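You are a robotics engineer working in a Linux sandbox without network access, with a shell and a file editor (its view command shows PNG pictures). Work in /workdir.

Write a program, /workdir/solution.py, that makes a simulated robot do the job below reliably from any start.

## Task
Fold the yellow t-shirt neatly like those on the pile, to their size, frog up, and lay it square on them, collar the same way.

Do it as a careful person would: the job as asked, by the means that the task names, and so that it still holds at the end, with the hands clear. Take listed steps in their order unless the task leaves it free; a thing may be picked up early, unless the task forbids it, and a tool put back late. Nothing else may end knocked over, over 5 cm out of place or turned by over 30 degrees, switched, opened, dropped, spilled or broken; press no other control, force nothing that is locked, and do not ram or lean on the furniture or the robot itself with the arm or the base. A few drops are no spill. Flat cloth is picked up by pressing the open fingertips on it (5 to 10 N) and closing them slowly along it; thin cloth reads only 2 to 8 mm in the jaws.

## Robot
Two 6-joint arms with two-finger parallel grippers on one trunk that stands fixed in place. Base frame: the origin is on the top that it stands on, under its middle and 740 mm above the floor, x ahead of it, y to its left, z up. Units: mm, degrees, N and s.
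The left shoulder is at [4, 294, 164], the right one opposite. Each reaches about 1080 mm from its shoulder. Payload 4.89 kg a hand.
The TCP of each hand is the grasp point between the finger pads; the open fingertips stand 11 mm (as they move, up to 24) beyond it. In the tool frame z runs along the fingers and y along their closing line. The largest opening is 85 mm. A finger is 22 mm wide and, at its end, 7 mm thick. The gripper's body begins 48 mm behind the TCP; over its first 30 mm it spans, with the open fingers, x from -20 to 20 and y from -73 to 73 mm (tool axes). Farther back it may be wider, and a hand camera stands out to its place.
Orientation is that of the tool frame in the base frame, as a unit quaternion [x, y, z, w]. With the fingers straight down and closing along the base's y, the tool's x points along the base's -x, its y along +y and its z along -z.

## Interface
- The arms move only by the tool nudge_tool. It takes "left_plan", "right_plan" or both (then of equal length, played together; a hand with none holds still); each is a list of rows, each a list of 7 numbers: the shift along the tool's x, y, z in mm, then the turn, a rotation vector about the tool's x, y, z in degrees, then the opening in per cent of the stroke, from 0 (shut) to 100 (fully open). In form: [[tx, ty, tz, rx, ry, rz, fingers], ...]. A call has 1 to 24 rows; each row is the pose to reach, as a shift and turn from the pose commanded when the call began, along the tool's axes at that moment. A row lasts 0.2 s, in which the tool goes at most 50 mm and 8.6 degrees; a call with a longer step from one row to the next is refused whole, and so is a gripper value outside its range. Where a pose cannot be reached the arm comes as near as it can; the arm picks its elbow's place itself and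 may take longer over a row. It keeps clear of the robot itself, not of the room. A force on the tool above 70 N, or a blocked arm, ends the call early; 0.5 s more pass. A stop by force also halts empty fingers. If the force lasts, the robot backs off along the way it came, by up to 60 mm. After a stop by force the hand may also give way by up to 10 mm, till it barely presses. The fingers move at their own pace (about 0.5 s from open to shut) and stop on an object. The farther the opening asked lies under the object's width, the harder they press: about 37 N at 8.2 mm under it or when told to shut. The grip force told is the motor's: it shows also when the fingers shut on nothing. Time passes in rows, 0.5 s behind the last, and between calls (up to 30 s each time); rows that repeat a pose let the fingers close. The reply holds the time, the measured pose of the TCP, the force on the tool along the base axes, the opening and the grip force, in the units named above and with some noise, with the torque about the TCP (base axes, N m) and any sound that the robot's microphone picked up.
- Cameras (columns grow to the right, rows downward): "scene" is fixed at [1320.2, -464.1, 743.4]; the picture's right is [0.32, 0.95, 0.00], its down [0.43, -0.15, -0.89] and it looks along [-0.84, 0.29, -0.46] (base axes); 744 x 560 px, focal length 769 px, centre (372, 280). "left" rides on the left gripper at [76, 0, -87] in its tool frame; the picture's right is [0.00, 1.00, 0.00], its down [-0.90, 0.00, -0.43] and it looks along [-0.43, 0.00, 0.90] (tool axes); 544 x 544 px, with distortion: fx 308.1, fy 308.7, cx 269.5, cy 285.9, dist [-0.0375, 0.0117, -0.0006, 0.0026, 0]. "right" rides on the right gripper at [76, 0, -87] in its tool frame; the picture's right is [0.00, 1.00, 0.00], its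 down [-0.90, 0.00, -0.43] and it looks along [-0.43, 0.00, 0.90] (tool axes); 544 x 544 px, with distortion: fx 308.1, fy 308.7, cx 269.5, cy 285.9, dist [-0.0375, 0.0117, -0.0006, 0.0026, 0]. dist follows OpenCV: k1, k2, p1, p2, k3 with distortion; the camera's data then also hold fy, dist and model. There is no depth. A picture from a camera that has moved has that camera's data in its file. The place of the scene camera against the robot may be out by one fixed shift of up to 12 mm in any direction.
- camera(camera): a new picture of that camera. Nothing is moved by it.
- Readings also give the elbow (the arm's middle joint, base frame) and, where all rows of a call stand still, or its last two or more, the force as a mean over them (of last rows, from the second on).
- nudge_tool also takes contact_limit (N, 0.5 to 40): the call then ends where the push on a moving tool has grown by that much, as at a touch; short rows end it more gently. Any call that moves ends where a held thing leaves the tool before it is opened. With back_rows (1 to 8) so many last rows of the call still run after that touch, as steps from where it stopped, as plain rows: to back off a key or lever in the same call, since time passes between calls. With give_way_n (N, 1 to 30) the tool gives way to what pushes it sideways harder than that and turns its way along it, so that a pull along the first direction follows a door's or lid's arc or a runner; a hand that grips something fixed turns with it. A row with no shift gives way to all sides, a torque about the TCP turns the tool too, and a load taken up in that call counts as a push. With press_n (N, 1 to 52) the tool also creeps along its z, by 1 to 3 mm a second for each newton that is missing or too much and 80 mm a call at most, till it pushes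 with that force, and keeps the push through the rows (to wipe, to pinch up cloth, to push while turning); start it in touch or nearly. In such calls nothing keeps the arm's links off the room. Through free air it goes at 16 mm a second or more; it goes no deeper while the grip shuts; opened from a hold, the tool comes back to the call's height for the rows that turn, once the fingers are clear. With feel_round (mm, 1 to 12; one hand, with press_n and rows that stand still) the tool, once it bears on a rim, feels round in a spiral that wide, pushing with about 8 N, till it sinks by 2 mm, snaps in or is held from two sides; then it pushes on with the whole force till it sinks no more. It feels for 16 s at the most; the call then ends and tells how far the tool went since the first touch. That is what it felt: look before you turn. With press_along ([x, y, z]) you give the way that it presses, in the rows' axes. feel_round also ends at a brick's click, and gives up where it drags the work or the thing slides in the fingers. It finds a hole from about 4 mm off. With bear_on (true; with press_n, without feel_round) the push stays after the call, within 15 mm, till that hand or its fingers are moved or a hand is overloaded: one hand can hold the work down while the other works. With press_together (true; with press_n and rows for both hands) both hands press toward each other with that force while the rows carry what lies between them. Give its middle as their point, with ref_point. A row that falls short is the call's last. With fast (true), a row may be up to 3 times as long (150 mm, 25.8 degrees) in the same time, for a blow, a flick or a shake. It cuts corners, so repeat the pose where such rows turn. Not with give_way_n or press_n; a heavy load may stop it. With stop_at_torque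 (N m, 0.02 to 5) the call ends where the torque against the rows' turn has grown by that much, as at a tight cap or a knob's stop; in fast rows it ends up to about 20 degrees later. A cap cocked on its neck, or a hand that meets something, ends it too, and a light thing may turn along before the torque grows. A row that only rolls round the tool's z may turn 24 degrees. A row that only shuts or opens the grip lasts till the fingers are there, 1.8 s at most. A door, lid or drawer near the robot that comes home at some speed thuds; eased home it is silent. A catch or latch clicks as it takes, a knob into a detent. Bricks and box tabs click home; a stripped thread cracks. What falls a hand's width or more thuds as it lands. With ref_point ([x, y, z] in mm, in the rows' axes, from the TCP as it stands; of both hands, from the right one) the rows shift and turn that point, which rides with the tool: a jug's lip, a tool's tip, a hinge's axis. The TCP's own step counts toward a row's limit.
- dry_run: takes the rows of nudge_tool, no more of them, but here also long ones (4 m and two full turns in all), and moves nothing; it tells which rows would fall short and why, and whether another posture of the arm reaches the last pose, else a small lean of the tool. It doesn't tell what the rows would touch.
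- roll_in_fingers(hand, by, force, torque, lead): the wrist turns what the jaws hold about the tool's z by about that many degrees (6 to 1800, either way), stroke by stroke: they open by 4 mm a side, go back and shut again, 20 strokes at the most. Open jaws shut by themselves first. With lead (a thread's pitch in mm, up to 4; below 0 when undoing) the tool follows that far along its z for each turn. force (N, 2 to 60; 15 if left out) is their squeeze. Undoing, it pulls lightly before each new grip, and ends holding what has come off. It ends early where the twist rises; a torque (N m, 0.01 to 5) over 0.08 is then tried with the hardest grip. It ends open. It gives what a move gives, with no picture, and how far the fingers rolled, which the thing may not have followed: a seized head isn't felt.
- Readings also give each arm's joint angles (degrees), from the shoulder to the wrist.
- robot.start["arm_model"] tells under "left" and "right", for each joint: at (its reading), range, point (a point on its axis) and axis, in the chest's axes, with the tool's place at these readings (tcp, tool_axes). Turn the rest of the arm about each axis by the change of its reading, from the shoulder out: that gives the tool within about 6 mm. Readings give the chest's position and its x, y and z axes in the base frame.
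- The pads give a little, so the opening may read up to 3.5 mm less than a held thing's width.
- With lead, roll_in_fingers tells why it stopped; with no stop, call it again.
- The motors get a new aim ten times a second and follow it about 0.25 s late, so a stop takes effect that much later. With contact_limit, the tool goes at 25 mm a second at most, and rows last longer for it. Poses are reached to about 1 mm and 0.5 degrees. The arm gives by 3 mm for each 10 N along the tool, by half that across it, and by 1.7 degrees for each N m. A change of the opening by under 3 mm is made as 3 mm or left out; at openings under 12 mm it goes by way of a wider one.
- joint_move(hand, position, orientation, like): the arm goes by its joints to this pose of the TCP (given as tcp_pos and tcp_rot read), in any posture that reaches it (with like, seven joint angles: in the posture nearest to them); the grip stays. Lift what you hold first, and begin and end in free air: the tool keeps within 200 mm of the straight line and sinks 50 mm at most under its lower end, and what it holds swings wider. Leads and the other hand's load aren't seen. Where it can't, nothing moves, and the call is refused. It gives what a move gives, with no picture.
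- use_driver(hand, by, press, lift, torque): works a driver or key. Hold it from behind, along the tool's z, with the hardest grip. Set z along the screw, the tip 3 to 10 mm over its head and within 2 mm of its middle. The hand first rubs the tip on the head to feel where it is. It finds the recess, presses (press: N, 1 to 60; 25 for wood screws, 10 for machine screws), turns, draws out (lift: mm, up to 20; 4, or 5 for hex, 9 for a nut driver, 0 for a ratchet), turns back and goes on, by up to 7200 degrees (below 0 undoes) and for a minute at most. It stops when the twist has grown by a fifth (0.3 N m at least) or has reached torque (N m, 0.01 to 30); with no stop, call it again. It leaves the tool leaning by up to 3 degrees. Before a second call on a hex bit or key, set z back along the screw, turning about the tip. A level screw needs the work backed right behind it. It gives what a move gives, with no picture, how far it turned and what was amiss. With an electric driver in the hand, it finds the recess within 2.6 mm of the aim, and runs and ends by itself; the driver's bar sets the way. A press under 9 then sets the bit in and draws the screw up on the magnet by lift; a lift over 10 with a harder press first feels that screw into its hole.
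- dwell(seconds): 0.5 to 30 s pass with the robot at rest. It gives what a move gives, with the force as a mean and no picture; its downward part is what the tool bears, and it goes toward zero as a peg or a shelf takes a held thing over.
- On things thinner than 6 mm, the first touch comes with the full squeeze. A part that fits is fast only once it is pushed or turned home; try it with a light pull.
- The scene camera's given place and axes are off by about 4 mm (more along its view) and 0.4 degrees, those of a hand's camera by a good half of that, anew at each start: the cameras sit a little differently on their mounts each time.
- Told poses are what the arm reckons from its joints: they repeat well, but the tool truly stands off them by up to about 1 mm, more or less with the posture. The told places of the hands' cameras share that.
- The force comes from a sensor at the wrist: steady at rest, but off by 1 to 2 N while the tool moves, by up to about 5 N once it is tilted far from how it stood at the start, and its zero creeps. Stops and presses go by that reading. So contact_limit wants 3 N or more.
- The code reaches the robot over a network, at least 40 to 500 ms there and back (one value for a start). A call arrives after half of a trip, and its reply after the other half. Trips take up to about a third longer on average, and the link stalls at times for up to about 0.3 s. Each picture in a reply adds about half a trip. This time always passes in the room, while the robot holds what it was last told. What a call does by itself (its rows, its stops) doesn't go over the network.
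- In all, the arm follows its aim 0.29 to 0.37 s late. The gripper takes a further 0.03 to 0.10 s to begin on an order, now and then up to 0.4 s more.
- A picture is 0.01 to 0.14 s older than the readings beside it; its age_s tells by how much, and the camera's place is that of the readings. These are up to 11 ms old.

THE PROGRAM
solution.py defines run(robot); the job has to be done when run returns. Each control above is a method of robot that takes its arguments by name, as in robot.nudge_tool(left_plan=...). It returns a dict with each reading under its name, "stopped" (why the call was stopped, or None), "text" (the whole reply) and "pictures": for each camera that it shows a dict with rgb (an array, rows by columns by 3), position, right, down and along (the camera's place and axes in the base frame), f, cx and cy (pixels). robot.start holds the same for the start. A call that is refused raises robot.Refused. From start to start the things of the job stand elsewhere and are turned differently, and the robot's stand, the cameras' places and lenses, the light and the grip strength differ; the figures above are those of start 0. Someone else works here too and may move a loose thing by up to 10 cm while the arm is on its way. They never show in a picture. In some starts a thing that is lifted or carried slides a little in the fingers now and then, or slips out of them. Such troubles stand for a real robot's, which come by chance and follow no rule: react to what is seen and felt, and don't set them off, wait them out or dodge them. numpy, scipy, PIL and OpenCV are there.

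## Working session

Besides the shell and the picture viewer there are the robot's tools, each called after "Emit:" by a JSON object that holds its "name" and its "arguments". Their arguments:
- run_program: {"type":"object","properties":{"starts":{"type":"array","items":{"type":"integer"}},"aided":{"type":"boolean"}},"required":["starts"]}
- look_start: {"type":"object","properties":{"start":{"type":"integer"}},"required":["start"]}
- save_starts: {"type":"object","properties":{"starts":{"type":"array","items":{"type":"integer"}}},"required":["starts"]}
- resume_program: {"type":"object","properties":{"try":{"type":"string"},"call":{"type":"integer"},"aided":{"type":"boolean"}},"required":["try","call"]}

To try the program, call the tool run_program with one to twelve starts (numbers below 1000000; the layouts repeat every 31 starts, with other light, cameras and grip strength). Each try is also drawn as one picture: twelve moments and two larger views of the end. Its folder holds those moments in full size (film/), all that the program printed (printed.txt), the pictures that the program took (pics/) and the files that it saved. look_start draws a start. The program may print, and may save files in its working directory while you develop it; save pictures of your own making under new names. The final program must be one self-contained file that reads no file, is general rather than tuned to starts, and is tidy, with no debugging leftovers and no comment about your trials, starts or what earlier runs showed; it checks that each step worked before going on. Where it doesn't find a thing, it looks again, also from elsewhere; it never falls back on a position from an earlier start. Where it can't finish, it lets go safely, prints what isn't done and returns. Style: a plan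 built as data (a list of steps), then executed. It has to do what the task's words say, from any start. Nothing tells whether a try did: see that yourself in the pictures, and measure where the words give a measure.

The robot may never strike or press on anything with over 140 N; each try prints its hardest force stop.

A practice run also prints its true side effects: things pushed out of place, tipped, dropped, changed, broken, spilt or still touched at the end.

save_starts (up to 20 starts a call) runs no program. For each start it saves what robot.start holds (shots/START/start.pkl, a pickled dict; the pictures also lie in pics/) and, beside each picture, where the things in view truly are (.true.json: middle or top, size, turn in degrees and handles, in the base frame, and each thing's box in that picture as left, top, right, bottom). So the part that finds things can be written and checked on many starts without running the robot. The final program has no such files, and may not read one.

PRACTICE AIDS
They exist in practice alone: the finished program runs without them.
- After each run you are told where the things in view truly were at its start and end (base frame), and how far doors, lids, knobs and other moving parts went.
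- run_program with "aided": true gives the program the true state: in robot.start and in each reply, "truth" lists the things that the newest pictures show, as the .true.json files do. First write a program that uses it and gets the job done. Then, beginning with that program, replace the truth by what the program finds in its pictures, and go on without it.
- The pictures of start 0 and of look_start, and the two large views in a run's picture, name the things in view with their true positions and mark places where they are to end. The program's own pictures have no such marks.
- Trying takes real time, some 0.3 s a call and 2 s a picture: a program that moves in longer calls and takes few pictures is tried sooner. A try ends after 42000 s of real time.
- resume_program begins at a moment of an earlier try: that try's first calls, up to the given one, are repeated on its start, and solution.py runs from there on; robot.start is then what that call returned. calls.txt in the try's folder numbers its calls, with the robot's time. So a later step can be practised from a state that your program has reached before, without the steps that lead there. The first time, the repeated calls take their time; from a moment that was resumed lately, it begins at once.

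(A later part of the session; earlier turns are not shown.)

```bash
cd /workdir && cat dev/vision.py
```

```text
# ---------------------------------------------------------------- vision

SHIRT_LENGTH, SHIRT_WIDTH = 428.0, 302.0
FOLDED_LENGTH, FOLDED_WIDTH = 214.0, 182.0
FROG_TO_MIDDLE, FROG_SLANT = (46.0, -3.0), 1.5
PILE_HEIGHT = 42.0
# half the outline of the spread shirt, up from the hem and out from the middle
SHIRT = np.array([[0, 151], [110, 151], [232, 152], [225, 180], [303, 243], [380, 132], [428, 52]], float)
PX = 2.0
ORIGIN = np.array([-20.0, -540.0])
GRID = ORIGIN + PX * np.stack(np.meshgrid(np.arange(410), np.arange(540), indexing="ij"), -1)


def sample(image, points, outside=0.0):
    return ndimage.map_coordinates(image.astype(float), np.moveaxis((points - ORIGIN) / PX, -1, 0),
                                   order=1, cval=outside)


def paint(polygon):
    mask = np.zeros(GRID.shape[:2], np.uint8)
    cv2.fillPoly(mask, [np.round((polygon - ORIGIN) / PX)[:, ::-1].astype(np.int32)], 1)
    return mask > 0


def grow(mask, mm):
    return cv2.distanceTransform((~mask).astype(np.uint8), cv2.DIST_L2, 5) <= mm / PX


def pieces(mask, least):
    """The connected parts of a mask that cover at least so many square millimetres, largest first."""
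    labels, _ = ndimage.label(mask)
    areas = np.bincount(labels.ravel())[1:] * PX ** 2
    return [labels == i + 1 for i in np.argsort(-areas) if areas[i] >= least]


class TopView:
    """A hand camera's picture laid out on a level plane, with the colours taken relative to the table's."""

    def __init__(self, picture, height):
        self.picture, self.eye, self.height = picture, np.array(picture["position"], float), height
        rgb, self.seen = self.pixels(GRID)
        middle = rgb[self.seen & (np.abs(GRID[..., 0] - 330) < 200) & (np.abs(GRID[..., 1]) < 480)]
        blueness = middle[:, 2] / middle.sum(1)
        self.colour = rgb / np.median(middle[blueness > np.percentile(blueness, 85) - 0.04], axis=0)
        red, green, blue = cv2.GaussianBlur(self.colour, (0, 0), 0.7).transpose(2, 0, 1)
        yellow = (blue < 0.7 * green) & (green > 0.76 * red) & (green - blue > 0.14)
        self.frog = self.seen & (green > 1.2 * red) & (green > 1.25 * blue) & (green > 0.3)
        self.water = self.seen & (green > 1.25 * red) & (blue > 1.2 * red) & (green > 0.4) & grow(yellow, 25)
        cloth = self.seen & (yellow | self.frog | self.water | grow(self.frog, 30) & (green > 1.2 * red)) & (GRID[..., 0] > 10) & (np.abs(GRID[..., 1]) < 530)
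        self.cloth = ndimage.binary_fill_holes(ndimage.binary_closing(ndimage.binary_opening(cloth), iterations=2))

    def pixels(self, points):
        """The colours at a grid of places on the plane, and which of them the picture shows."""
        camera = self.picture
        rays = np.dstack([points, np.full(points.shape[:2], self.height)]) - self.eye
        depth = np.maximum(rays @ camera["along"], 1.0)
        u, v = rays @ camera["right"] / depth, rays @ camera["down"] / depth
        k1, k2, p1, p2, k3 = camera.get("dist", np.zeros(5))
        r = np.minimum(u * u + v * v, 2)
        gain = 1 + r * (k1 + r * (k2 + r * k3))
        column = camera["f"] * (u * gain + 2 * p1 * u * v + p2 * (r + 2 * u * u)) + camera["cx"]
        row = camera.get("fy", camera["f"]) * (v * gain + p1 * (r + 2 * v * v) + 2 * p2 * u * v) + camera["cy"]
        image = np.asarray(camera["rgb"], np.float32)
        fingers = (v > 0.55) | (v > 0.125) & (np.abs(u) > 0.3) & (np.abs(u) < 0.3 + 1.6 * v)
        seen = (r < 2) & (row > 1) & (column > 1) & (column < image.shape[1] - 2) & ~fingers
        return cv2.remap(image, column.astype(np.float32), row.astype(np.float32), cv2.INTER_LINEAR) + 1, seen

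    def shifted(self, points, height):
        """Where points that stand at another height show in this view."""
        return self.eye[:2] + (points - self.eye[:2]) * (self.eye[2] - self.height) / (self.eye[2] - height)

    def shows_all_of(self, mask):
        return bool(self.seen[grow(mask, 5)].all())

    def add(self, other):
        """Fills in from another view what this one does not show."""
        for name in ("cloth", "frog", "water", "seen"):
            setattr(self, name, getattr(self, name) | getattr(other, name) & ~ndimage.binary_erosion(self.seen, iterations=3))

    def far_edge(self):
        """How far ahead the bare table reaches."""
        bare = self.seen & ~grow(self.cloth, 25) & (np.abs(GRID[..., 1]) < 440)
        shade = np.log(cv2.GaussianBlur(self.colour, (0, 0), 1.0) + 0.02)
        step = np.abs(shade[6:] - shade[:-6]).max(-1) > 0.13
        both = bare[6:] & bare[:-6]
        edge = ((step & both).sum(1) > 0.65 * both.sum(1)) & (both.sum(1) > 25) & (GRID[3:-3, 0, 0] > 420)
        return float(GRID[3:-3, 0, 0][edge][0]) + 5 if edge.any() else float(GRID[bare][:, 0].max())

    def shows_floor_beyond(self, edge):
        beyond = self.seen & (GRID[..., 0] > edge + 20) & (np.abs(GRID[..., 1]) < 300)
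        return beyond.any() and np.median(self.colour[beyond]) < 0.8


@dataclass
class Box:
    """A rectangle: its middle, the heading of its collar end, and its size along and across that."""
    middle: np.ndarray
    angle: float
    length: float
    width: float

    def point(self, along, aside=0.0):
        axis = direction(self.angle)
        return self.middle + np.multiply.outer(along, axis) + np.multiply.outer(aside, across(axis))

    def local(self, points):
        axis = direction(self.angle)
        return (points - self.middle) @ np.stack([axis, across(axis)], 1)

    def corners(self, margin=0.0):
        return self.point(np.array([1, 1, -1, -1]) * (self.length / 2 + margin),
                          np.array([1, -1, -1, 1]) * (self.width / 2 + margin))

    def distance(self, points):
        over = np.abs(self.local(points)) - [self.length / 2, self.width / 2]
        return np.linalg.norm(np.maximum(over, 0), axis=-1) + np.minimum(over.max(-1), 0)


def outline(mask):
    contours, _ = cv2.findContours(mask.astype(np.uint8), cv2.RETR_EXTERNAL, cv2.CHAIN_APPROX_NONE)
    return ORIGIN + PX * max(contours, key=len)[:, 0, ::-1]


def depth_map(mask):
    """How far each place lies inside a mask (mm; below zero outside)."""
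    return PX * (ndimage.distance_transform_edt(mask) - ndimage.distance_transform_edt(~mask))


def box_around(frog, angle):
    """The folded shirt with this heading whose frog lies at this place."""
    return Box(Box(frog, angle, 0.0, 0.0).point(*FROG_TO_MIDDLE), angle, FOLDED_LENGTH, FOLDED_WIDTH)


def find_prints(view):
    """For each whole frog on its water, the folded shirt that it would belong to, and how much of its rim shows there."""
    found = []
    for frog in pieces(ndimage.binary_opening(view.frog, iterations=2), 3500):
        waters = [water for water in pieces(view.water & grow(frog, 26), 1100) if (water & grow(frog, 6)).any()]
        if waters and view.shows_all_of(frog | waters[0]):
            middle = GRID[frog].mean(0)
            box = box_around(middle, heading(middle - GRID[waters[0]].mean(0)) - FROG_SLANT)
            corners = box.corners()
            rim = corners + np.linspace(0, 1, 12)[:, None, None] * (np.roll(corners, 1, 0) - corners)
            found.append((box, (np.abs(sample(depth_map(view.cloth), rim)) < 12).mean()))
    return found


def find_pile(picture):
    prints = [entry for entry in find_prints(TopView(picture, PILE_HEIGHT)) if entry[1] > 0.5]
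    return max(prints, key=lambda entry: entry[1])[0] if prints else None


def find_laid(view, pile):
    """The folded shirt that the one whole frog on the pile belongs to; its water may be hidden."""
    frogs = [frog for frog in pieces(ndimage.binary_opening(view.frog, iterations=2), 3500) if pile.distance(GRID[frog].mean(0)) < 0]
    if len(frogs) != 1 or frogs[0].sum() * PX ** 2 > 8000:
        return None
    prints = [box for box, _ in find_prints(view) if pile.distance(box.middle) < 0]
    return box_around(GRID[frogs[0]].mean(0), prints[0].angle if len(prints) == 1 else pile.angle)


def footing(inside, spots, closing):
    """How far inside the cloth both open fingers stand."""
    half = (OPENING + FINGER) / 2 * direction(closing).T
    return np.minimum(sample(inside, spots + half), sample(inside, spots - half))


def tip_grip(mask, tip):
    """The spot nearest to a tip of the cloth where both fingers find cloth, and the heading of their closing line."""
    points = GRID[mask]
    pointing = heading(tip - points[np.linalg.norm(points - tip, axis=1) < 60].mean(0))
    depth, shift, turn = (part.ravel() for part in np.meshgrid(np.arange(16, 60, 2), np.arange(-12, 13, 2), [90, 65, 115, 0]))
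    spots = tip - np.outer(depth, direction(pointing)) + np.outer(shift, direction(pointing + 90))
    lacking = np.maximum(4.5 - footing(depth_map(mask), spots, pointing + turn), 0)
    best = (np.hypot(depth, shift) + np.abs(turn - 90) / 8 + 10 * lacking).argmin()
    return spots[best], pointing + turn[best]


def first_footing(mask, outside, inward, least):
    """The first place on the way in from outside that lies at least so far inside the cloth."""
    places = outside + np.outer(np.arange(0, 200), inward)
    return places[np.minimum(sample(depth_map(mask), places), least).argmax()]


def stitching(view, edge):
    """How clearly a dark line runs along a piece of the outline, a hem's width inside it."""
    dips = []
    for part in np.array_split(edge[8:-8], 7):
        along = np.linalg.svd(part - part.mean(0))[2][0]
        along *= np.sign(along @ (part[-1] - part[0]))
        strip = part.mean(0) + np.arange(-18, 19)[:, None, None] * along + np.arange(0, 24)[:, None] * across(along)
        shade = np.log(view.pixels(strip)[0][..., :2].mean(axis=(0, 2)))
        dips.append((np.minimum(shade[:-8], shade[8:]) - shade[4:-4])[4:].max())
    return float(np.median(dips))


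def find_hem(view, mask):
    """The two ends of a straight, stitched edge of a hem's length; the cloth lies to the left of their line."""
    rim = outline(mask)
    count = len(rim)
    back, ahead = (np.roll(rim, k, 0) - rim for k in (10, -10))
    bend = wrap(np.degrees(np.arctan2(ahead[:, 1], ahead[:, 0]) - np.arctan2(-back[:, 1], -back[:, 0])))
    corners = np.flatnonzero((bend > 40) & (bend + np.arange(count) * 1e-6 == ndimage.maximum_filter1d(
        bend + np.arange(count) * 1e-6, 21, mode="wrap")))
    found = []
    for i, j in itertools.permutations(corners, 2):
        edge, chord = np.roll(rim, -i, 0)[:(j - i) % count + 1], rim[j] - rim[i]
        if 248 < np.linalg.norm(chord) < 330 and np.abs((edge - rim[i]) @ across(unit(chord))).max() < 22:
            found.append((stitching(view, edge), rim[i], rim[j]))
    found = sorted((entry for entry in found if entry[0] > 0.04), key=lambda entry: -entry[0])
    return found[0][1:] if found else None


def farthest_pair(mask):
    rim = outline(mask)
    i, j = np.unravel_index(np.linalg.norm(rim[:, None] - rim, axis=-1).argmax(), (len(rim), len(rim)))
    return rim[i], rim[j]


def sleeve_tips(mask, travel):
    """For a shirt that was laid down by a sleeve and a hem corner: the free sleeve, the held one, and that corner."""
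    rim = outline(mask)
    held = [rim[(rim @ (0.6 * travel + sign * across(travel))).argmax()] for sign in (1, -1)]
    scores = np.linalg.norm(rim - np.array(held)[:, None], axis=-1) - 1.5 * rim @ travel
    which, free = np.unravel_index(scores.argmax(), scores.shape)
    return rim[free], held[which], held[1 - which]


def roughness(view, box, along, aside):
    """How sharp the edges of light and shade are in a part of a box."""
    places = box.point(*np.meshgrid(np.arange(*along), np.arange(*aside)))
    shade = cv2.GaussianBlur(np.log(view.pixels(places)[0][..., :2].mean(-1)), (0, 0), 1.5)
    return float(np.percentile(np.hypot(*np.gradient(shade)), 96))


def shirt_points(body, points):
    """Places on a shirt's body, given as in SHIRT."""
    return body.point(*((points / [SHIRT_LENGTH, SHIRT_WIDTH] - [0.5, 0]) * [body.length, body.width]).T)


def find_body(mask):
    """The shirt's body where its hem and both sides show, and how far its shoulders are off their places."""
    rim, inside = outline(mask), depth_map(mask)
    steps = np.linspace(0, 1, 12)[:, None]
    lines = [a + steps * np.subtract(b, a) for a, b in (((0, 10), (0, 120)), ((30, 151), (190, 151)), ((385, 124), (422, 62)))]
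    hem, sides, shoulders = (np.r_[line, line * [1, -1]] for line in lines)

    def misfit(numbers, points):
        return sample(inside, shirt_points(Box(numbers[:2], *numbers[2:]), points), -30)

    guesses = []
    for angle in range(0, 360, 4):
        a, b = (rim[(rim @ direction(angle + turn)).argmax()] for turn in (135, -135))
        width, axis = np.linalg.norm(a - b), across(unit(b - a))
        if 230 < width < 330:
            guesses.append(np.r_[(a + b + axis * SHIRT_LENGTH) / 2, heading(axis), SHIRT_LENGTH, max(width, 280)])
    if not guesses:
        return None, np.inf
    probes = np.r_[hem, sides, shoulders]
    guess = min(guesses, key=lambda numbers: np.minimum(np.abs(misfit(numbers, probes)), 25).mean())
    fit = optimize.least_squares(lambda numbers: np.r_[misfit(numbers, probes), (numbers[3] - SHIRT_LENGTH) / 4],
                                 guess, loss="soft_l1", f_scale=3.0, max_nfev=40).x
    if np.abs(misfit(fit, np.r_[hem, sides])).mean() > 7 or fit[3] < 270 or not 265 < fit[4] < 335:
        return None, np.inf
    return Box(fit[:2], *fit[2:]), np.abs(misfit(fit, shoulders)).reshape(2, -1).mean(1).max()


def aimed_at_collar(body, mask):
    """A body turned about its hem so that its middle line runs between the two tips of the collar, if these show."""
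    rim = outline(mask)
    along, aside = body.local(rim).T
    left, right = (rim[np.where((sign * aside > 15) & (sign * aside < 90), along + 0.1 * sign * aside, 0).argmax()] for sign in (1, -1))
    if not 88 < np.linalg.norm(left - right) < 120:
        return body
    hem = body.point(-body.length / 2)
    axis = unit((left + right) / 2 - hem)
    return replace(body, middle=hem + axis * body.length / 2, angle=heading(axis))
```

```bash
cd /workdir && cat dev/handle.py dev/plan.py dev/devwrap.py dev/main.py
```

```text
# ---------------------------------------------------------------- handling cloth

PRESS = 7.0
RELEASE_LEAN = 58.0       # the hand leans this far to lay a turned-over edge down flat


@dataclass
class Grip:
    """One hand's part in a carry: where it pinches, the heading of its closing line, and where it goes from there.

    The yaws of the route count from the yaw of the pinch."""
    spot: np.ndarray
    closing: float
    route: list = ()
    top: float = 7.0
    opening: float = OPENING
    lean: tuple = (0.0, 0.0)

    def path(self, yaw):
        """Two waypoints down to the cloth, then the route."""
        down = [Way(at(self.spot, self.top + rise), yaw, self.opening, self.lean, 45.0, self.opening > 0) for rise in (60, 0)]
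        return down + [replace(way, yaw=way.yaw + yaw) for way in self.route]


def edge_grip(mask, outside, inward, least=4.5, tilt=5.0, opening=OPENING, top=5.0):
    """A grip across the edge that is met on the way in from outside, and the place of the cloth under its inner finger."""
    outer = first_footing(mask, outside, inward, least)
    inner = outer + inward * (opening + FINGER)
    return Grip((outer + inner) / 2, heading(inward), (), top, opening, -tilt * inward), inner


def assign(grips, idle, hands, space):
    """Picks the hands and yaws that suit these grips best; returns the arms' room, those hands and the paths of both."""
    options = []
    for order in itertools.permutations(hands, len(grips)):
        for yaws in itertools.product(*([wrap(grip.closing - 90), wrap(grip.closing + 90)] for grip in grips)):
            paths = {hand: grip.path(yaw) for hand, grip, yaw in zip(order, grips, yaws)}
            count = len(paths[order[0]])
            paths = {hand: paths.get(hand, [idle[hand]] * count) for hand in HANDS}
            poses, cost = choose_leans(refine(paths)[0], space)
            options.append((cost + 0.5 * max(np.abs(yaws)), poses, order, paths))
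    _, poses, order, paths = min(options, key=lambda option: option[0])
    return room_along(poses, space).min(), order, paths


def span_between(grips):
    """The length of cloth that is left between two pinches."""
    line = grips[0].spot - grips[1].spot
    return np.linalg.norm(line) - sum(grip.opening / 4 * abs(direction(grip.closing) @ unit(line)) for grip in grips)


def together(grips, route):
    """Two grips that keep the cloth between them taut while their middle follows a route."""
    angle, span = heading(grips[0].spot - grips[1].spot), span_between(grips)
    return [replace(grip, route=[replace(way, tip=way.tip + at(direction(angle + way.yaw), 0) * sign * span / 2) for way in route])
            for grip, sign in zip(grips, (1, -1))]


def hoisting(start, end, height, turn):
    """The route that lifts cloth at one place and hangs it up, turned, over another."""
    return [Way(at(start, 110), 0.0, 0.0)] + [
        Way(at(start + share * (end - start), 110 + (height - 110) * min(1.6 * share, 1)), share * turn, 0.0)
        for share in (0.3, 0.65, 1.0)]


def releasing(end, rest, travel, turn, lean):
    """The route that puts a pinch down at this height, opens it and draws the fingers out along the way it travelled."""
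    away = end + travel * (10 + 0.35 * lean)
    return [Way(at(end, rest), turn, 0.0, travel * lean), Way(at(end, rest), turn, 26.0, travel * lean),
            Way(at(away, rest + 20), turn, 26.0, travel * lean), Way(at(away, rest + 75), turn, 26.0, travel * lean * 0.6)]


def laying(start, end, travel, length, turn, drag):
    """The route that hangs cloth of this length up, lays it down so that it trails behind a place, and lets go."""
    first = end - travel * (length + drag)
    return hoisting(start, first, length + 25, turn) + [
        Way(at(first + travel * 45, length - 20), turn, 0.0),
        Way(at(end - travel * 55, 40), turn, 0.0)] + releasing(end, 5.0, travel, turn, 0.0)


def folding(grip, end, rest):
    """The route that folds a pinched spot over to a place and lets it go at this height."""
    radius, inward = np.linalg.norm(end - grip.spot) / 2, unit(end - grip.spot)
    route = [Way(at(grip.spot + inward * radius * far, radius * high + rest * far / 2 + 4), 0.0, 0.0,
                 inward * RELEASE_LEAN * part + np.multiply(grip.lean, 1 - part))
             for far, high, part in ((0.3, 0.7, 0.25), (1.0, 0.85, 0.6), (1.7, 0.5, 0.9))]
    return route + releasing(end, rest, inward, 0.0, RELEASE_LEAN)


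def sweeping(start, end, height):
    """The route that brushes down what stands up between two places, with the fingers trailing."""
    lean = 0.6 * RELEASE_LEAN * unit(end - start)
    return [Way(at(place, height + rise), 0.0, 26.0, lean, speed=speed)
            for place, rise, speed in ((start, 50, ROW_MM), (start, 0, ROW_MM), (end, 0, 30), (end, 65, ROW_MM))]


def turning_over(start, inward, length, flap, foot, travel):
    """The route that hangs a folded shirt up by its open end, stands its fold on the pile and lays it down from there.

    The opened fingers then go on low, and the trailing one unrolls the flap that they held."""
    turn = wrap(heading(travel) - heading(inward))
    lifted, hung = start + inward * length * 0.8, length + PILE_HEIGHT
    route = [Way(at(start + inward * 15, 45), 0.0, 0.0, speed=25),
             Way(at(start + inward * 55, length * 0.75), 0.0, 0.0, speed=30),
             Way(at(lifted, hung + 35), 0.0, 0.0, speed=30),
             Way(at((lifted + foot) / 2, hung + 45), turn / 2, 0.0, speed=32),
             Way(at(foot - travel * 10, hung + 35), turn, 0.0, speed=22),
             Way(at(foot, hung + 2), turn, 0.0, speed=15)]
    down = [(0.35 * length, 0.8 * length + 4, 0, 25), (0.75 * length, 0.42 * length + 9, 0, 25), (length, 15, 0, 20),
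            (length + 10, 15, 34, 20), (length + flap + 40, 12, 34, 17), (length + flap + 44, 80, 34, 30)]
    return route + [Way(at(foot + travel * far, PILE_HEIGHT + high), turn, opening, speed=speed) for far, high, opening, speed in down]


def stroking(start, end, height, closing):
    """The grip that strokes from one place to another with the shut fingers."""
    return Grip(start, closing, [Way(at(end, height), 0.0, 0.0, speed=12), Way(at(end, height + 70), 0.0, 0.0, speed=25)], height, 0.0)


# ---------------------------------------------------------------- the plan

@dataclass
class Step:
    """Something to do, how to see that it is done, how often to try, and whether the shirt still lies fit for another try.

    A step that is only done at need is left out when the last look shows it done already."""
    name: str
    act: Callable
    done: Callable
    tries: int = 1
    fit_to_retry: Callable = lambda job: True
    at_need: bool = False


PLAN = [
    Step("find the pile", Job.survey, Job.knows_pile, 2),
    Step("spread the shirt face down", Job.spread, Job.lies_flat, 20),
    Step("fold in the first side", partial(Job.fold_side, sign=1), partial(Job.side_folded, sign=1), 3, Job.in_place),
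    Step("fold in the second side", partial(Job.fold_side, sign=-1), partial(Job.side_folded, sign=-1), 3, Job.in_place),
    Step("fold the hem up to the shoulders", Job.fold_half, Job.halved, 3, Job.in_place),
    Step("turn the shirt over onto the pile", Job.lay_on_pile, Job.on_pile, 3, lambda job: not job.laid and job.halved()),
    Step("smooth and square it on the pile", Job.smooth, Job.lies_neat, 8, partial(Job.on_pile, margin=85.0), at_need=True),
]
START_OVER_AT, ROUNDS = 1, 1


def carry_out(job, step):
    """Tries a step until a fresh look shows it done."""
    if step.at_need and step.done(job):
        return True
    for _ in range(step.tries):
        note("STEP", step.name)
        try:
            step.act(job)
        except Setback as setback:
            note("setback", setback)
            job.let_go()
        job.look()
        if step.done(job):
            return True
        if not step.fit_to_retry(job):
            break
    return False


def execute(job):
    """Goes through the plan, and spreads the shirt anew if a fold turns out badly; returns the steps that are not done."""
    index, rounds = 0, 1
    try:
        while index < len(PLAN):
            if carry_out(job, PLAN[index]):
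                index += 1
            elif index > START_OVER_AT and rounds < ROUNDS:
                index, rounds = START_OVER_AT, rounds + 1
            else:
                break
    except Setback as setback:
        print("Stopped: %s." % setback)
        job.let_go()
    return PLAN[index:]


def run(robot):
    left = execute(Job(robot))
    print("Not done: %s." % "; ".join(step.name for step in left) if left else "The shirt lies folded on the pile.")


import time, json
np.set_printoptions(precision=1, suppress=True, linewidth=200)
def note(*a):
    with open('log.txt','a') as f: print(*a,file=f)
class Logged:
    def __init__(s,robot): s.r=robot; s.start=robot.start; s.Refused=robot.Refused; s.n=0; s.t=robot.start.get('t',0)
    def nudge_tool(s,**kw):
        t0=time.time(); s.n+=1
        try: o=s.r.nudge_tool(**kw)
        except s.Refused as e: note(f'#{s.n} REFUSED',e,time.time()-t0); raise
        hs=[h for h in HANDS if h+'_plan' in kw]
        note(f"#{s.n} t={o['t']:.1f} (+{o['t']-s.t:.1f}) real={time.time()-t0:.0f} rows={len(kw[hs[0]+'_plan'])}",{k:v for k,v in kw.items() if not k.endswith('plan')} or '',o['stopped'] or '',*re.findall('.*out of reach.*',o['text']))
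        s.t=o['t']
        for h in hs:
            ax=Rotation.from_quat(o[h+'_tcp_rot']).as_matrix(); y,l=yaw_and_lean(ax)
            note(f"      {h} tip {np.array(o[h+'_tcp_pos'])+TIP*ax[:,2]} yaw {y:.0f} lean {l} F {o[h+'_force']} w {o[h+'_gripper_width']} gf {o[h+'_finger_force']}")
        return o
    def dwell(s,**kw):
        s.n+=1; note(f'#{s.n} dwell'); return s.r.dwell(**kw)
    def camera(s,**kw):
        s.n+=1; o=s.r.camera(**kw)
        tr=[x for x in o.get('truth',[]) or [] if x['name']=='yellow t-shirt']
        note(f"#{s.n} pic {kw['camera']}",json.dumps({k:v for k,v in tr[0].items() if k in('own_corners','lies_open','neck','top_z','centre','corners')}|{'pile':[x['centre'][:2]+[x['yaw']] for x in o['truth'] if x['name'].startswith('folded')]}) if tr else '')
        return o
_run=run
PLAN[1].fit_to_retry=lambda j:j.arms.reading['t']<200
_hold=Job.check_hold; EMPTY=[0]
def old_pinch(self,hands,force):
    self.send({hand: np.array([self.pose[hand].vector()] * 3 + [self.closed(hand, 0.0)]) for hand in hands}, press_n=force)
def check_hold(j,hands):
    try: _hold(j,hands)
    except Setback:
        EMPTY[0]+=1
        if EMPTY[0]==2: Arms.pinch=old_pinch; note('OLD PINCH')
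        raise
Job.check_hold=check_hold
KINDS=[((-60,0),(-30,0),14),((-60,0),(0,30),14),((45,0),(0,-30),11),((0,0),(35,0),16),((-60,0),(0,-30),12),((0,0),(0,28),16)]
def run(robot):
    note('wall',time.time())
    job=Job(Logged(robot)); left=execute(job)
    note('LEFT',[s.name for s in left]); print('left',[s.name for s in left])
    if len(left)<=1 and job.arms.reading['t']<300 and job.on_pile():
        k=int(job.pile.middle.sum())%3
        try:
            for p,d,h in (KINDS[k],KINDS[k+3]):
                note('PERTURB',p,d,h)
                job.stroke([(np.add(p,(0,a)),np.add(p,(0,a))+d) for a in (55.,-55.)],h); job.look(); job.strokes=0
                if not job.on_pile(85.): break
                note('RESULT',carry_out(job,replace(PLAN[-1],tries=4)))
        except Setback as e: note('setback',e); job.let_go()
    note('wall',time.time())
```

```bash
cd /workdir && cat dev/job.py
```

```text
# ---------------------------------------------------------------- the job

def note(*text):
    pass


STATION = 60.0        # the laid shirt is measured and drawn this far ahead of its middle and behind it
DRAG_LAG = 6.0        # a fingertip slides this far before the shirt follows it
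IDLE = {hand: Way(np.array([400.0, 420 * SIDE[hand], 260.0]), 0.0, STROKE, slack=30) for hand in HANDS}


def eye_over(xy, height, tilt=12.0):
    """The hand's pose that puts its camera over a place."""
    return Way(at(xy, height) - tool_axes(0.0, (tilt, 0.0))[0] @ [76, 0, -87 - TIP], 0.0, STROKE, (tilt, 0.0), slack=15)


class Job:
    def __init__(self, robot):
        self.arms = Arms(robot)
        self.pile = self.view = self.shirt = self.body = self.top_view = self.travel = None
        self.edge = 550.0
        self.side = 1.0
        self.moves = []
        self.weak_pinches = self.strokes = 0
        self.laid = False

    # ---- looking

    @property
    def near(self):
        """The hand on the free side of the table."""
        return HANDS[int(self.side > 0)]

    @property
    def far(self):
        """The hand on the pile's side."""
        return HANDS[int(self.side < 0)]

    def parking(self):
        x, y = self.pile.middle
        return {self.near: eye_over((440, -150 * self.side), 665),
                self.far: eye_over((np.clip(x + 20, 290, 440), self.side * np.clip(abs(y), 270, 320)), 520)}

    def survey(self):
        for x, y in ((400, 240), (300, 260), (470, 180)):
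            self.arms.travel({hand: [eye_over((x, y * SIDE[hand]), 560)] for hand in HANDS})
            pictures = [self.arms.picture(hand) for hand in HANDS]
            piles = [pile for pile in map(find_pile, pictures) if pile]
            if piles:
                self.pile = piles[0]
                self.side = np.sign(self.pile.middle[1])
                views = [TopView(picture, 4.0) for picture in pictures]
                self.edge = min(view.far_edge() for view in views)
                if not any(view.shows_floor_beyond(self.edge) for view in views):
                    self.arms.space.front = self.edge + 85
                self.arms.space.side[self.near] += 70
                note("pile", self.pile, "edge", self.edge, self.arms.space)
                return

    def knows_pile(self):
        return self.pile is not None

    def off_pile(self, view):
        """The largest piece of cloth beside the pile."""
        corners = self.pile.corners(10)
        shape = np.concatenate([view.shifted(corners, z) for z in (0, PILE_HEIGHT + 25 * self.laid)])
        beside = view.cloth & ~paint(cv2.convexHull(shape.astype(np.float32))[:, 0])
        return next(iter(pieces(ndimage.binary_opening(beside, iterations=2), 4000)), None)

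    def look(self):
        if self.pile is None:
            return
        poses = self.parking()
        self.arms.travel({hand: [pose] for hand, pose in poses.items()})
        picture = self.arms.picture(self.far)
        if self.laid:
            self.top_view = TopView(picture, PILE_HEIGHT + 16)
            self.follow_pile()
        else:
            self.pile = find_pile(picture) or self.pile
        self.view = TopView(self.arms.picture(self.near), 4.0)
        for last in (False, False, True):
            self.shirt = self.off_pile(self.view)
            if last or (self.laid if self.shirt is None else self.view.shows_all_of(self.shirt)):
                break
            x, y = (250, 0) if self.shirt is None else GRID[grow(self.shirt, 5) & ~self.view.seen].mean(0)
            eye = np.clip(x + 60, 280, 620), -self.side * np.clip(-self.side * y, 0, 300)
            self.arms.travel({self.near: [eye_over(eye, 480)], self.far: [poses[self.far]]})
            self.view.add(TopView(self.arms.picture(self.near), 4.0))
        if self.shirt is None and not self.laid:
            raise Setback("the shirt is not in sight")

    def follow_pile(self):
        """Moves the pile's box along where its covered fold end shows that it has slid."""
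        along, aside = self.pile.local(self.top_rim()).T
        slid = along[np.abs(aside) < 60].min() + FOLDED_LENGTH / 2 - 4
        note("slid %.0f" % slid)
        if slid > 3:
            self.pile = replace(self.pile, middle=self.pile.point(slid))

    def beside_pile(self):
        return self.shirt is not None and self.shirt.sum() * PX ** 2 > 15000

    def face_up(self):
        return (self.view.frog & self.shirt).sum() * PX ** 2 > 150

    def rim(self):
        """The shirt's outline, along and across its body."""
        return self.body.local(outline(self.shirt)).T

    # ---- room on the table

    def place_for(self, half, angle, spread, x_wanted):
        """The pose near this heading in which a shape lies best on the free table.

        The shape is given by half its outline: along, across, and how far each point must stay from the table's far edge."""
        along, aside, margin = np.r_[half, np.multiply(half, [1, -1, 1])].T
        options = []
        middles = np.stack(np.meshgrid(np.arange(250, 500, 5), -self.side * np.arange(0, 320, 10)), -1).reshape(-1, 1, 2)
        for turn in np.arange(-spread, spread + 1, 5):
            points = middles + Box(np.zeros(2), angle + turn, 0, 0).point(along, aside)
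            x, y = points[..., 0], np.abs(points[..., 1])
            over = [33 - self.pile.distance(points), 2 * (x + margin - self.edge), (y - 420) / 2,
                    (200 - np.hypot(x - 60, y - 420)) / 2, (150 - np.hypot(x, y)) / 2]
            cost = sum(np.maximum(part, 0).max(1) ** 2 for part in over) + 0.5 * turn ** 2
            cost += 0.01 * middles[:, 0, 1] ** 2 + 0.03 * (middles[:, 0, 0] - x_wanted) ** 2
            options.append((cost.min(), middles[cost.argmin(), 0].astype(float), angle + turn))
        _, middle, angle = min(options, key=lambda option: option[0])
        note("place", middle, angle)
        return middle, direction(angle)

    def folding_heading(self):
        """The collar's heading for folding: away from that of the pile, since the shirt is turned over onto it."""
        return 0.0 if abs(wrap(self.pile.angle)) > 90 else 180.0

    def places(self, axis, fingers=(0.0, 0.0), turn_over=False):
        """Places for the spread shirt that the hands can turn it to from this axis, those nearest to the folding heading first.

        The fingers need room, too, where they let it go. Yields the shirt's middle, the direction of its collar and the hands' turn."""
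        shape = np.c_[np.r_[SHIRT - [SHIRT_LENGTH / 2, 0], [fingers]], [20, 20, 20, -60, -60, 15, -3, -60]]
        collars = [(self.folding_heading(), 25), (90 * self.side, 15), (-90 * self.side, 15), (self.folding_heading() + 180, 25)]
        for collar, spread in collars[:3 + turn_over]:
            middle, toward = self.place_for(shape, collar, spread, 410)
            turn = wrap(heading(toward) - heading(axis) + 180 * turn_over)
            if abs(turn) < 135:
                yield middle, toward, turn

    # ---- carrying

    def reach_for(self, choices, hands=HANDS):
        """Goes to the first of these sets of grips that the arms have room for; returns its hands and the routes from there."""
        tried = []
        for grips in choices:
            tried.append(assign(grips, IDLE, hands, self.arms.space))
            if tried[-1][0] > -3:
                break
        room, hands, paths = max(tried, key=lambda option: option[0], default=(-np.inf, (), {}))
        note("take %d room %.0f" % (len(tried), room), {h: (paths[h][1].tip[:2], round(paths[h][1].yaw)) for h in hands})
        if room < -15:
            raise Setback("the arms cannot reach a carry")
        self.arms.travel({hand: path[:2] for hand, path in paths.items()})
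        return hands, {hand: path[2:] for hand, path in paths.items()}

    def check_hold(self, hands):
        if not all(self.arms.holds(hand) for hand in hands):
            raise Setback("a pinch came up empty")

    def take(self, choices, hands=HANDS, force=PRESS):
        """Reaches for a set of grips and pinches the cloth there; returns the routes."""
        hands, routes = self.reach_for(choices, hands)
        self.arms.pinch(hands, force)
        self.check_hold(hands)
        return routes

    def let_go(self):
        """Brings what the hands may hold down over the table, opens them and raises them."""
        ways = {hand: self.arms.here(hand) for hand in HANDS}
        carrying = [hand for hand, way in ways.items() if way.opening < 10 and way.tip[2] > 90]
        back = max([0.0] + [ways[hand].tip[0] - (self.edge - 150) for hand in carrying])
        paths = {}
        for hand, way in ways.items():
            over = way
            if hand in carrying:
                over = replace(way, tip=way.tip - [back, 0, 0], slack=45)
                way = replace(over, tip=at(over.tip, 90))
            opened = replace(way, opening=max(way.opening, 50))
            paths[hand] = [over, way, opened, replace(opened, tip=at(way.tip, max(way.tip[2], 150)), lean=(0.0, 0.0), slack=45)]
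        self.arms.send(self.arms.plan(paths)[0])

    # ---- spreading

    def on_table(self):
        """The part of the shirt that the fingers can be pressed on."""
        return self.shirt & (GRID[..., 0] < self.edge - 4)

    def grips_at(self, tips):
        return [Grip(*tip_grip(self.on_table(), tip)) for tip in tips]

    def lay_by_one(self, grip):
        """Hangs the shirt from one pinch and lays it out long."""
        middle, travel = self.place_for([[-270, 70, 20], [-170, 135, 20], [0, 110, 20], [200, 0, 30]], -90 * self.side, 30, 400)
        turn = np.clip(wrap(heading(travel) - grip.closing + 90, 180), -45, 45)
        route = laying(grip.spot, middle + 200 * travel, travel, 460, turn, -10)
        route = self.take([[replace(grip, route=route)]], [self.near])
        self.laid = False
        self.arms.move(route)

    def lay_by_two(self, tips, choices, length, widest=0.0):
        """Hangs the shirt between two of its tips, draws it taut and lays it down; a choice is (end, travel, turn)."""
        grips = self.grips_at(tips)
        routes = self.take(together(grips, laying((grips[0].spot + grips[1].spot) / 2, end, travel, length, turn, 40))
                           for end, travel, turn in choices)
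        self.travel = unit((routes["left"][-1].tip - routes["left"][3].tip)[:2])
        line = routes["left"][3].tip - routes["right"][3].tip
        span, outward = np.linalg.norm(line), unit(line)
        if widest > span + 12:
            taut = {hand: replace(route[3], tip=route[3].tip + SIDE[hand] * outward * (widest - span) / 2)
                    for hand, route in routes.items()}
            self.arms.move({hand: route[:4] + [taut[hand]] for hand, route in routes.items()}, upto=4)
            self.check_hold(HANDS)
            self.arms.move({hand: [replace(way, lean=self.arms.pose[hand].lean, slack=9, speed=5)]
                            for hand, way in taut.items()}, contact_limit=3.5)
            gained = np.linalg.norm(self.arms.pose["left"].tip - self.arms.pose["right"].tip) - 4 - span
            note("span", span, "gained", gained)
            routes = {hand: [replace(way, tip=way.tip + SIDE[hand] * outward * gained / 2) for way in route[4:]]
                      for hand, route in routes.items()}
        self.arms.move(routes)

    def lay_by_ends(self, tips):
        """Lays the shirt out by the two ends of its length, which opens it."""
        middle, travel = self.place_for([[165, 220, 40], [60, 200, 30], [0, 145, 30], [-80, 145, 30], [-165, 145, 30]], 0.0, 20, 430)
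        turn = wrap(heading(across(travel)) - heading(tips[0] - tips[1]), 180)
        turns = [turn, wrap(turn + 180)][:1 + (abs(turn) > 50)]
        self.lay_by_two(tips, [(middle + 165 * travel, travel, turn) for turn in turns], 335, 430)

    def lay_by_top(self, tips, hem, length, widest=0.0):
        """Lays the shirt face down by two upper tips that lie so far above its hem, which lets the hem fall straight."""
        axis = across(unit(tips[0] - tips[1]))
        fingers = length - 165, max(widest, np.linalg.norm(tips[0] - tips[1])) / 2 + 10
        places = self.places(axis * np.sign(axis @ (tips[0] - hem)), fingers, self.face_up())
        self.lay_by_two(tips, ((middle + (length - 200) * toward, toward, turn) for middle, toward, turn in places), length + 30, widest)

    def lay_by_sleeves(self, tips):
        self.lay_by_top(tips[:2], tips[2], 305, 430)

    def lay_by_shoulders(self, body):
        rim = outline(self.on_table())
        along, aside = body.local(rim).T
        tips = [rim[(along + 0.55 * sign * aside - 400 * (sign * aside < 110)).argmax()] for sign in (-1, 1)]
        self.lay_by_top(tips, body.middle, body.local(np.mean(tips, 0))[0] + body.length / 2 - 14)

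    def lay_by_hem(self, hem):
        """Lays the shirt out by its hem, which lets the shoulders and sleeves fall straight."""
        places = self.places(across(unit(hem[1] - hem[0])))
        self.lay_by_two(hem, ((middle - 208 * toward, -toward, turn) for middle, toward, turn in places), 425, 255)

    def next_move(self):
        """The move that brings the shirt, as it lies now, nearest to lying flat, and what to take it by."""
        if self.laid and not self.beside_pile():
            return "one", self.lay_by_one, Grip(self.pile.middle - [0, 40 * self.side], 45.0 * self.side, top=PILE_HEIGHT + 25)
        rim, ends = outline(self.on_table()), farthest_pair(self.on_table())
        if self.laid:
            return "one", self.lay_by_one, Grip(*tip_grip(self.on_table(), rim[self.pile.distance(rim).argmax()]), top=10)
        if 0 < len(self.moves) < 9:
            last, twice = self.moves[-1], self.moves[-2:] == self.moves[-1:] * 2
            body, off = find_body(self.shirt)
            hem = find_hem(self.view, self.shirt)
            note("body", body, "off %.0f" % off, "hem", hem, "ends", ends, "face up", self.face_up())
            if body and body.length > 370 and off < 20:
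                if last in ("hem", "turn") and (twice or self.face_up() or body.width < 297):
                    return "shoulders", self.lay_by_shoulders, body
                hem = [rim[(rim @ direction(body.angle + turn)).argmax()] for turn in (135, -135)]
            if last == "shoulders" and not hem:
                hem = [rim[(rim @ direction(heading(self.travel) + turn)).argmax()] for turn in (135, -135)]
                hem = hem if 240 < np.linalg.norm(hem[0] - hem[1]) < 330 else None
            if hem and not (twice and last in ("hem", "turn")):
                near_enough = abs(wrap(heading(hem[1] - hem[0]) + 90 - self.folding_heading())) < 135
                return "hem" if near_enough else "turn", self.lay_by_hem, hem
            if last == "ends" or last == "sleeves" and not twice:
                return "sleeves", self.lay_by_sleeves, sleeve_tips(self.on_table(), self.travel)
            if last not in ("sleeves", "dropped") and np.linalg.norm(ends[0] - ends[1]) > 320:
                return "ends", self.lay_by_ends, ends
        tip = rim[np.linalg.norm(rim - GRID[self.shirt].mean(0), axis=1).argmax()]
        return "one", self.lay_by_one, Grip(*tip_grip(self.on_table(), tip), top=10)

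    def spread(self):
        name, move, hold = self.next_move()
        note("MOVE", name)
        self.moves = [] if name == "one" else self.moves
        self.moves.append("dropped")
        move(hold)
        self.moves[-1] = name

    def lies_flat(self):
        if self.laid or self.moves[-1] not in ("hem", "turn") or self.face_up():
            return False
        body, off = find_body(self.shirt)
        if body is None or abs(wrap(body.angle - self.folding_heading())) > 45:
            return False
        self.body = aimed_at_collar(body, self.shirt)
        aside = self.rim()[1]
        farthest = body.point(np.array([-1, -1, 1, 1]) * (body.length / 2 - 18), np.array([140, -140, 70, -70]))[:, 0].max()
        note("flat?", body, "off %.1f" % off, "sleeves", aside.min(), aside.max())
        return body.length > 421 and body.width > 297 and off < 12 and min(aside.max(), -aside.min()) > 168 and farthest < self.edge - 3

    # ---- folding

    def edge_fold(self, outside, inward, crease, loss, rest, sweep=False, **pinch):
        """The grip that takes an edge, met on the way in from outside, and turns it over a crease."""
        grip, held = edge_grip(self.shirt, outside, inward, **pinch)
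        depth = (crease - held) @ inward
        end = held + inward * (2 * depth - loss)
        brush = sweeping(held + inward * (depth + 8), end + inward * 40, rest + 8) if sweep else []
        return replace(grip, route=folding(grip, end, rest) + brush)

    def overhang(self, sign):
        """How far the shirt stands out beyond the line of this side's fold, from the hem to the shoulder."""
        along, aside = self.rim()
        stations = np.arange(along.min() + 20, along.max() - 35, 20)
        return np.array([np.max(sign * aside[np.abs(along - a) < 11], initial=0) for a in stations]) - FOLDED_WIDTH / 2

    def in_place(self):
        """Whether the middle of the body still lies where it was spread."""
        along, aside = self.rim()
        ends = along[np.abs(aside) < 70]
        return len(ends) > 0 and max(abs(ends.min() + self.body.length / 2), abs(ends.max() - self.body.length / 2)) < 18

    def fold_side(self, sign):
        self.moves = []
        body, half = self.body, FOLDED_WIDTH / 2
        inward = -sign * across(direction(body.angle))
        along, aside = self.rim()
        aside = sign * aside
        grips = []
        if aside[along < -130].max() > half + 25:
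            hem = along[(aside > half) & (aside < half + 50)].min()
            grips.append(self.edge_fold(body.point(hem + 30, sign * 200), inward, body.point(0.0, sign * (half - 11)), 0.0, 6.0, True))
        cuff = np.where(along > 20, aside + 0.4 * along, 0).argmax()
        if aside[along > 20].max() > half + 25:
            sleeve = min(along[cuff], body.length / 2 - (105 if aside[cuff] > 205 else 122))
            grips.append(self.edge_fold(body.point(sleeve, sign * 280), inward, body.point(0.0, sign * (half - 2)), 0.0,
                                        6.0 + 6 * (sign < 0), True, least=6.0))
        if not grips:
            raise Setback("the side does not lie straight")
        self.arms.move(self.take([grips] + [[grip] for grip in grips[::-1]]))

    def side_folded(self, sign):
        overhang = self.overhang(sign)
        note("profile", sign, overhang.round())
        return self.in_place() and overhang.max() < 28 and overhang.min() > -24

    def sides(self, first, last):
        """Where the shirt's two sides run, across the body, between two places along it."""
        along, aside = self.rim()
        within = (along > first) & (along < last)
        return np.median(aside[within & (aside > 30)]), np.median(aside[within & (aside < -30)])

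    def fold_half(self):
        body, along = self.body, self.rim()[0]
        sides = self.sides(along.min() + 15, along.min() + 55)
        crease = body.point(along.max() - FOLDED_LENGTH - 12)
        note("hem sides", sides)
        self.arms.move(self.take(
            [self.edge_fold(body.point(along.min() - 20, side - sign * inset), direction(body.angle), crease, 20.0, 16.0,
                            least=least, top=8.0) for side, sign in zip(sides, (1, -1))]
            for least, inset in ((6.0, 20), (6.0, 28), (12.0, 14), (18.0, 20), (28.0, 20), (28.0, 30))))

    def packet_ends(self):
        """Where the fold and the collar of the halved shirt lie along the body."""
        along, aside = self.rim()
        return np.median(along[along < along.min() + 18]), along.max()

    def halved(self):
        fold, neck = self.packet_ends()
        overhang = np.r_[self.overhang(1), self.overhang(-1)]
        note("halved", fold, neck, overhang.round())
        return 222 < neck - fold < 266 and overhang.max() < 35 and overhang.min() > -30

    # ---- onto the pile

    def lay_on_pile(self):
        body, inward = self.body, -direction(self.body.angle)
        fold, neck = self.packet_ends()
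        middle = np.mean(self.sides(fold + 25, neck - 45))
        opening = min(np.clip(2 * (neck - fold) - body.length + 14, 56, 74) + 9 * self.weak_pinches, 82)
        grips, held = zip(*(edge_grip(self.shirt, body.point(neck + 20, middle + sign * 66), inward, 6.0, 6.0, opening, 6.0)
                            for sign in (1, -1)))
        length, flap = body.local(np.mean(held, 0))[0] - fold + opening / 4 - 12, 0.75 * opening + 15
        note("packet", fold, neck, middle, length, opening)
        routes = self.take((together(grips, turning_over((grips[0].spot + grips[1].spot) / 2, inward, length, flap - short,
                                                         self.pile.point(118 - (neck - fold) + ahead), direction(self.pile.angle)))
                            for ahead, short in ((4, 0), (11, 0), (4, 18), (18, 18))), force=10.0)
        if min(map(self.arms.width, HANDS)) < 4.5 - self.weak_pinches:
            self.weak_pinches += 1
            raise Setback("a pinch missed some of the layers")
        self.laid, self.weak_pinches, self.strokes = True, 0, 0
        self.arms.move(routes)

    def top_rim(self):
        """The outline of the pile and what lies on it."""
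        return outline(min(pieces(self.top_view.cloth, 20000), key=lambda piece: np.linalg.norm(GRID[piece].mean(0) - self.pile.middle)))

    def laid_print(self):
        """The folded shirt that the frog on top of the pile belongs to."""
        return find_laid(self.top_view, self.pile)

    def curled(self):
        """Whether the collar end stands up or lies turned back."""
        scores = [roughness(self.top_view, self.laid_print(), (27, 56), aside) for aside in ((-72, 0), (0, 72))]
        note("rough %.3f %.3f" % tuple(scores))
        return max(scores) > 0.068

    def offsets(self):
        """How far the laid shirt lies ahead of its place, and to the left of it at its collar end and at its fold."""
        along, aside = self.pile.local(self.top_rim()).T
        offsets = [self.pile.local(self.laid_print().middle)[0] - 2]
        for station in (STATION, -STATION):
            near = aside[np.abs(along - station) < 20]
            lopsided, spare = near.max() + near.min(), max(np.ptp(near) - FOLDED_WIDTH + 2, 0)
            offsets.append(np.clip(1.5 * lopsided, -spare, spare))
        note("offsets", np.round(offsets))
        return offsets

    def on_pile(self, margin=70.0):
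        """Whether the shirt lies frog up on the pile, collar the same way, with all of it within a margin of the edges."""
        laid = self.laid and not self.beside_pile() and self.laid_print()
        if not laid:
            return False
        shift, turn = self.pile.local(laid.middle), wrap(laid.angle - self.pile.angle)
        beyond = self.pile.distance(self.top_rim()).max()
        note("on pile", shift, turn, beyond)
        return max(np.abs(shift).max(), beyond) < margin and abs(turn) < 4 + 0.4 * margin

    def lies_neat(self):
        """Whether the shirt lies flat and square on the pile; the more strokes it has had, the less exactly it need lie."""
        play = min(9 + 2 * self.strokes, 19)
        return self.on_pile(24.0) and not self.curled() and np.abs(self.offsets()).max() < play

    def stroke(self, lines, height):
        """Strokes from place to place on the pile, with both hands at once where they have room."""
        strokes = [stroking(self.pile.point(*start), self.pile.point(*end), PILE_HEIGHT + height, self.pile.angle) for start, end in lines]
        note("stroke", np.round(lines).tolist(), height)
        at_once = assign(strokes, IDLE, HANDS, self.arms.space)[0] > 5
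        for group in [strokes] if at_once else [[stroke] for stroke in strokes]:
            self.arms.move(self.reach_for([group])[1])

    def drag(self, ahead, front, back, height):
        """Draws the shirt back from these offsets with two fingertips, at the end that has to lead."""
        at_collar = abs(front) - 2 * ahead > abs(back)
        station, left = (STATION, front) if at_collar else (-STATION, back)
        lines = []
        for aside in (55.0, -55.0):
            place = np.array([station - 5, aside])
            offset = np.array([ahead - aside * (front - back) / (2 * STATION), left])
            lines.append((place + offset, place - DRAG_LAG * unit(offset) * (np.linalg.norm(offset) > 6)))
        self.stroke(lines, height - 3 * at_collar)

    def smooth(self):
        """Strokes the collar end flat if it is curled, or else draws the shirt square onto the pile."""
        ahead, front, back = self.offsets()
        height = max(14 - 1.5 * self.strokes, 10)
        self.strokes += 1
        if self.curled():
            self.stroke([((ahead + 55, front + aside), (ahead + 122, front + aside)) for aside in (60, -60)], height - 2)
        else:
            self.drag(ahead, front, back, height)
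```

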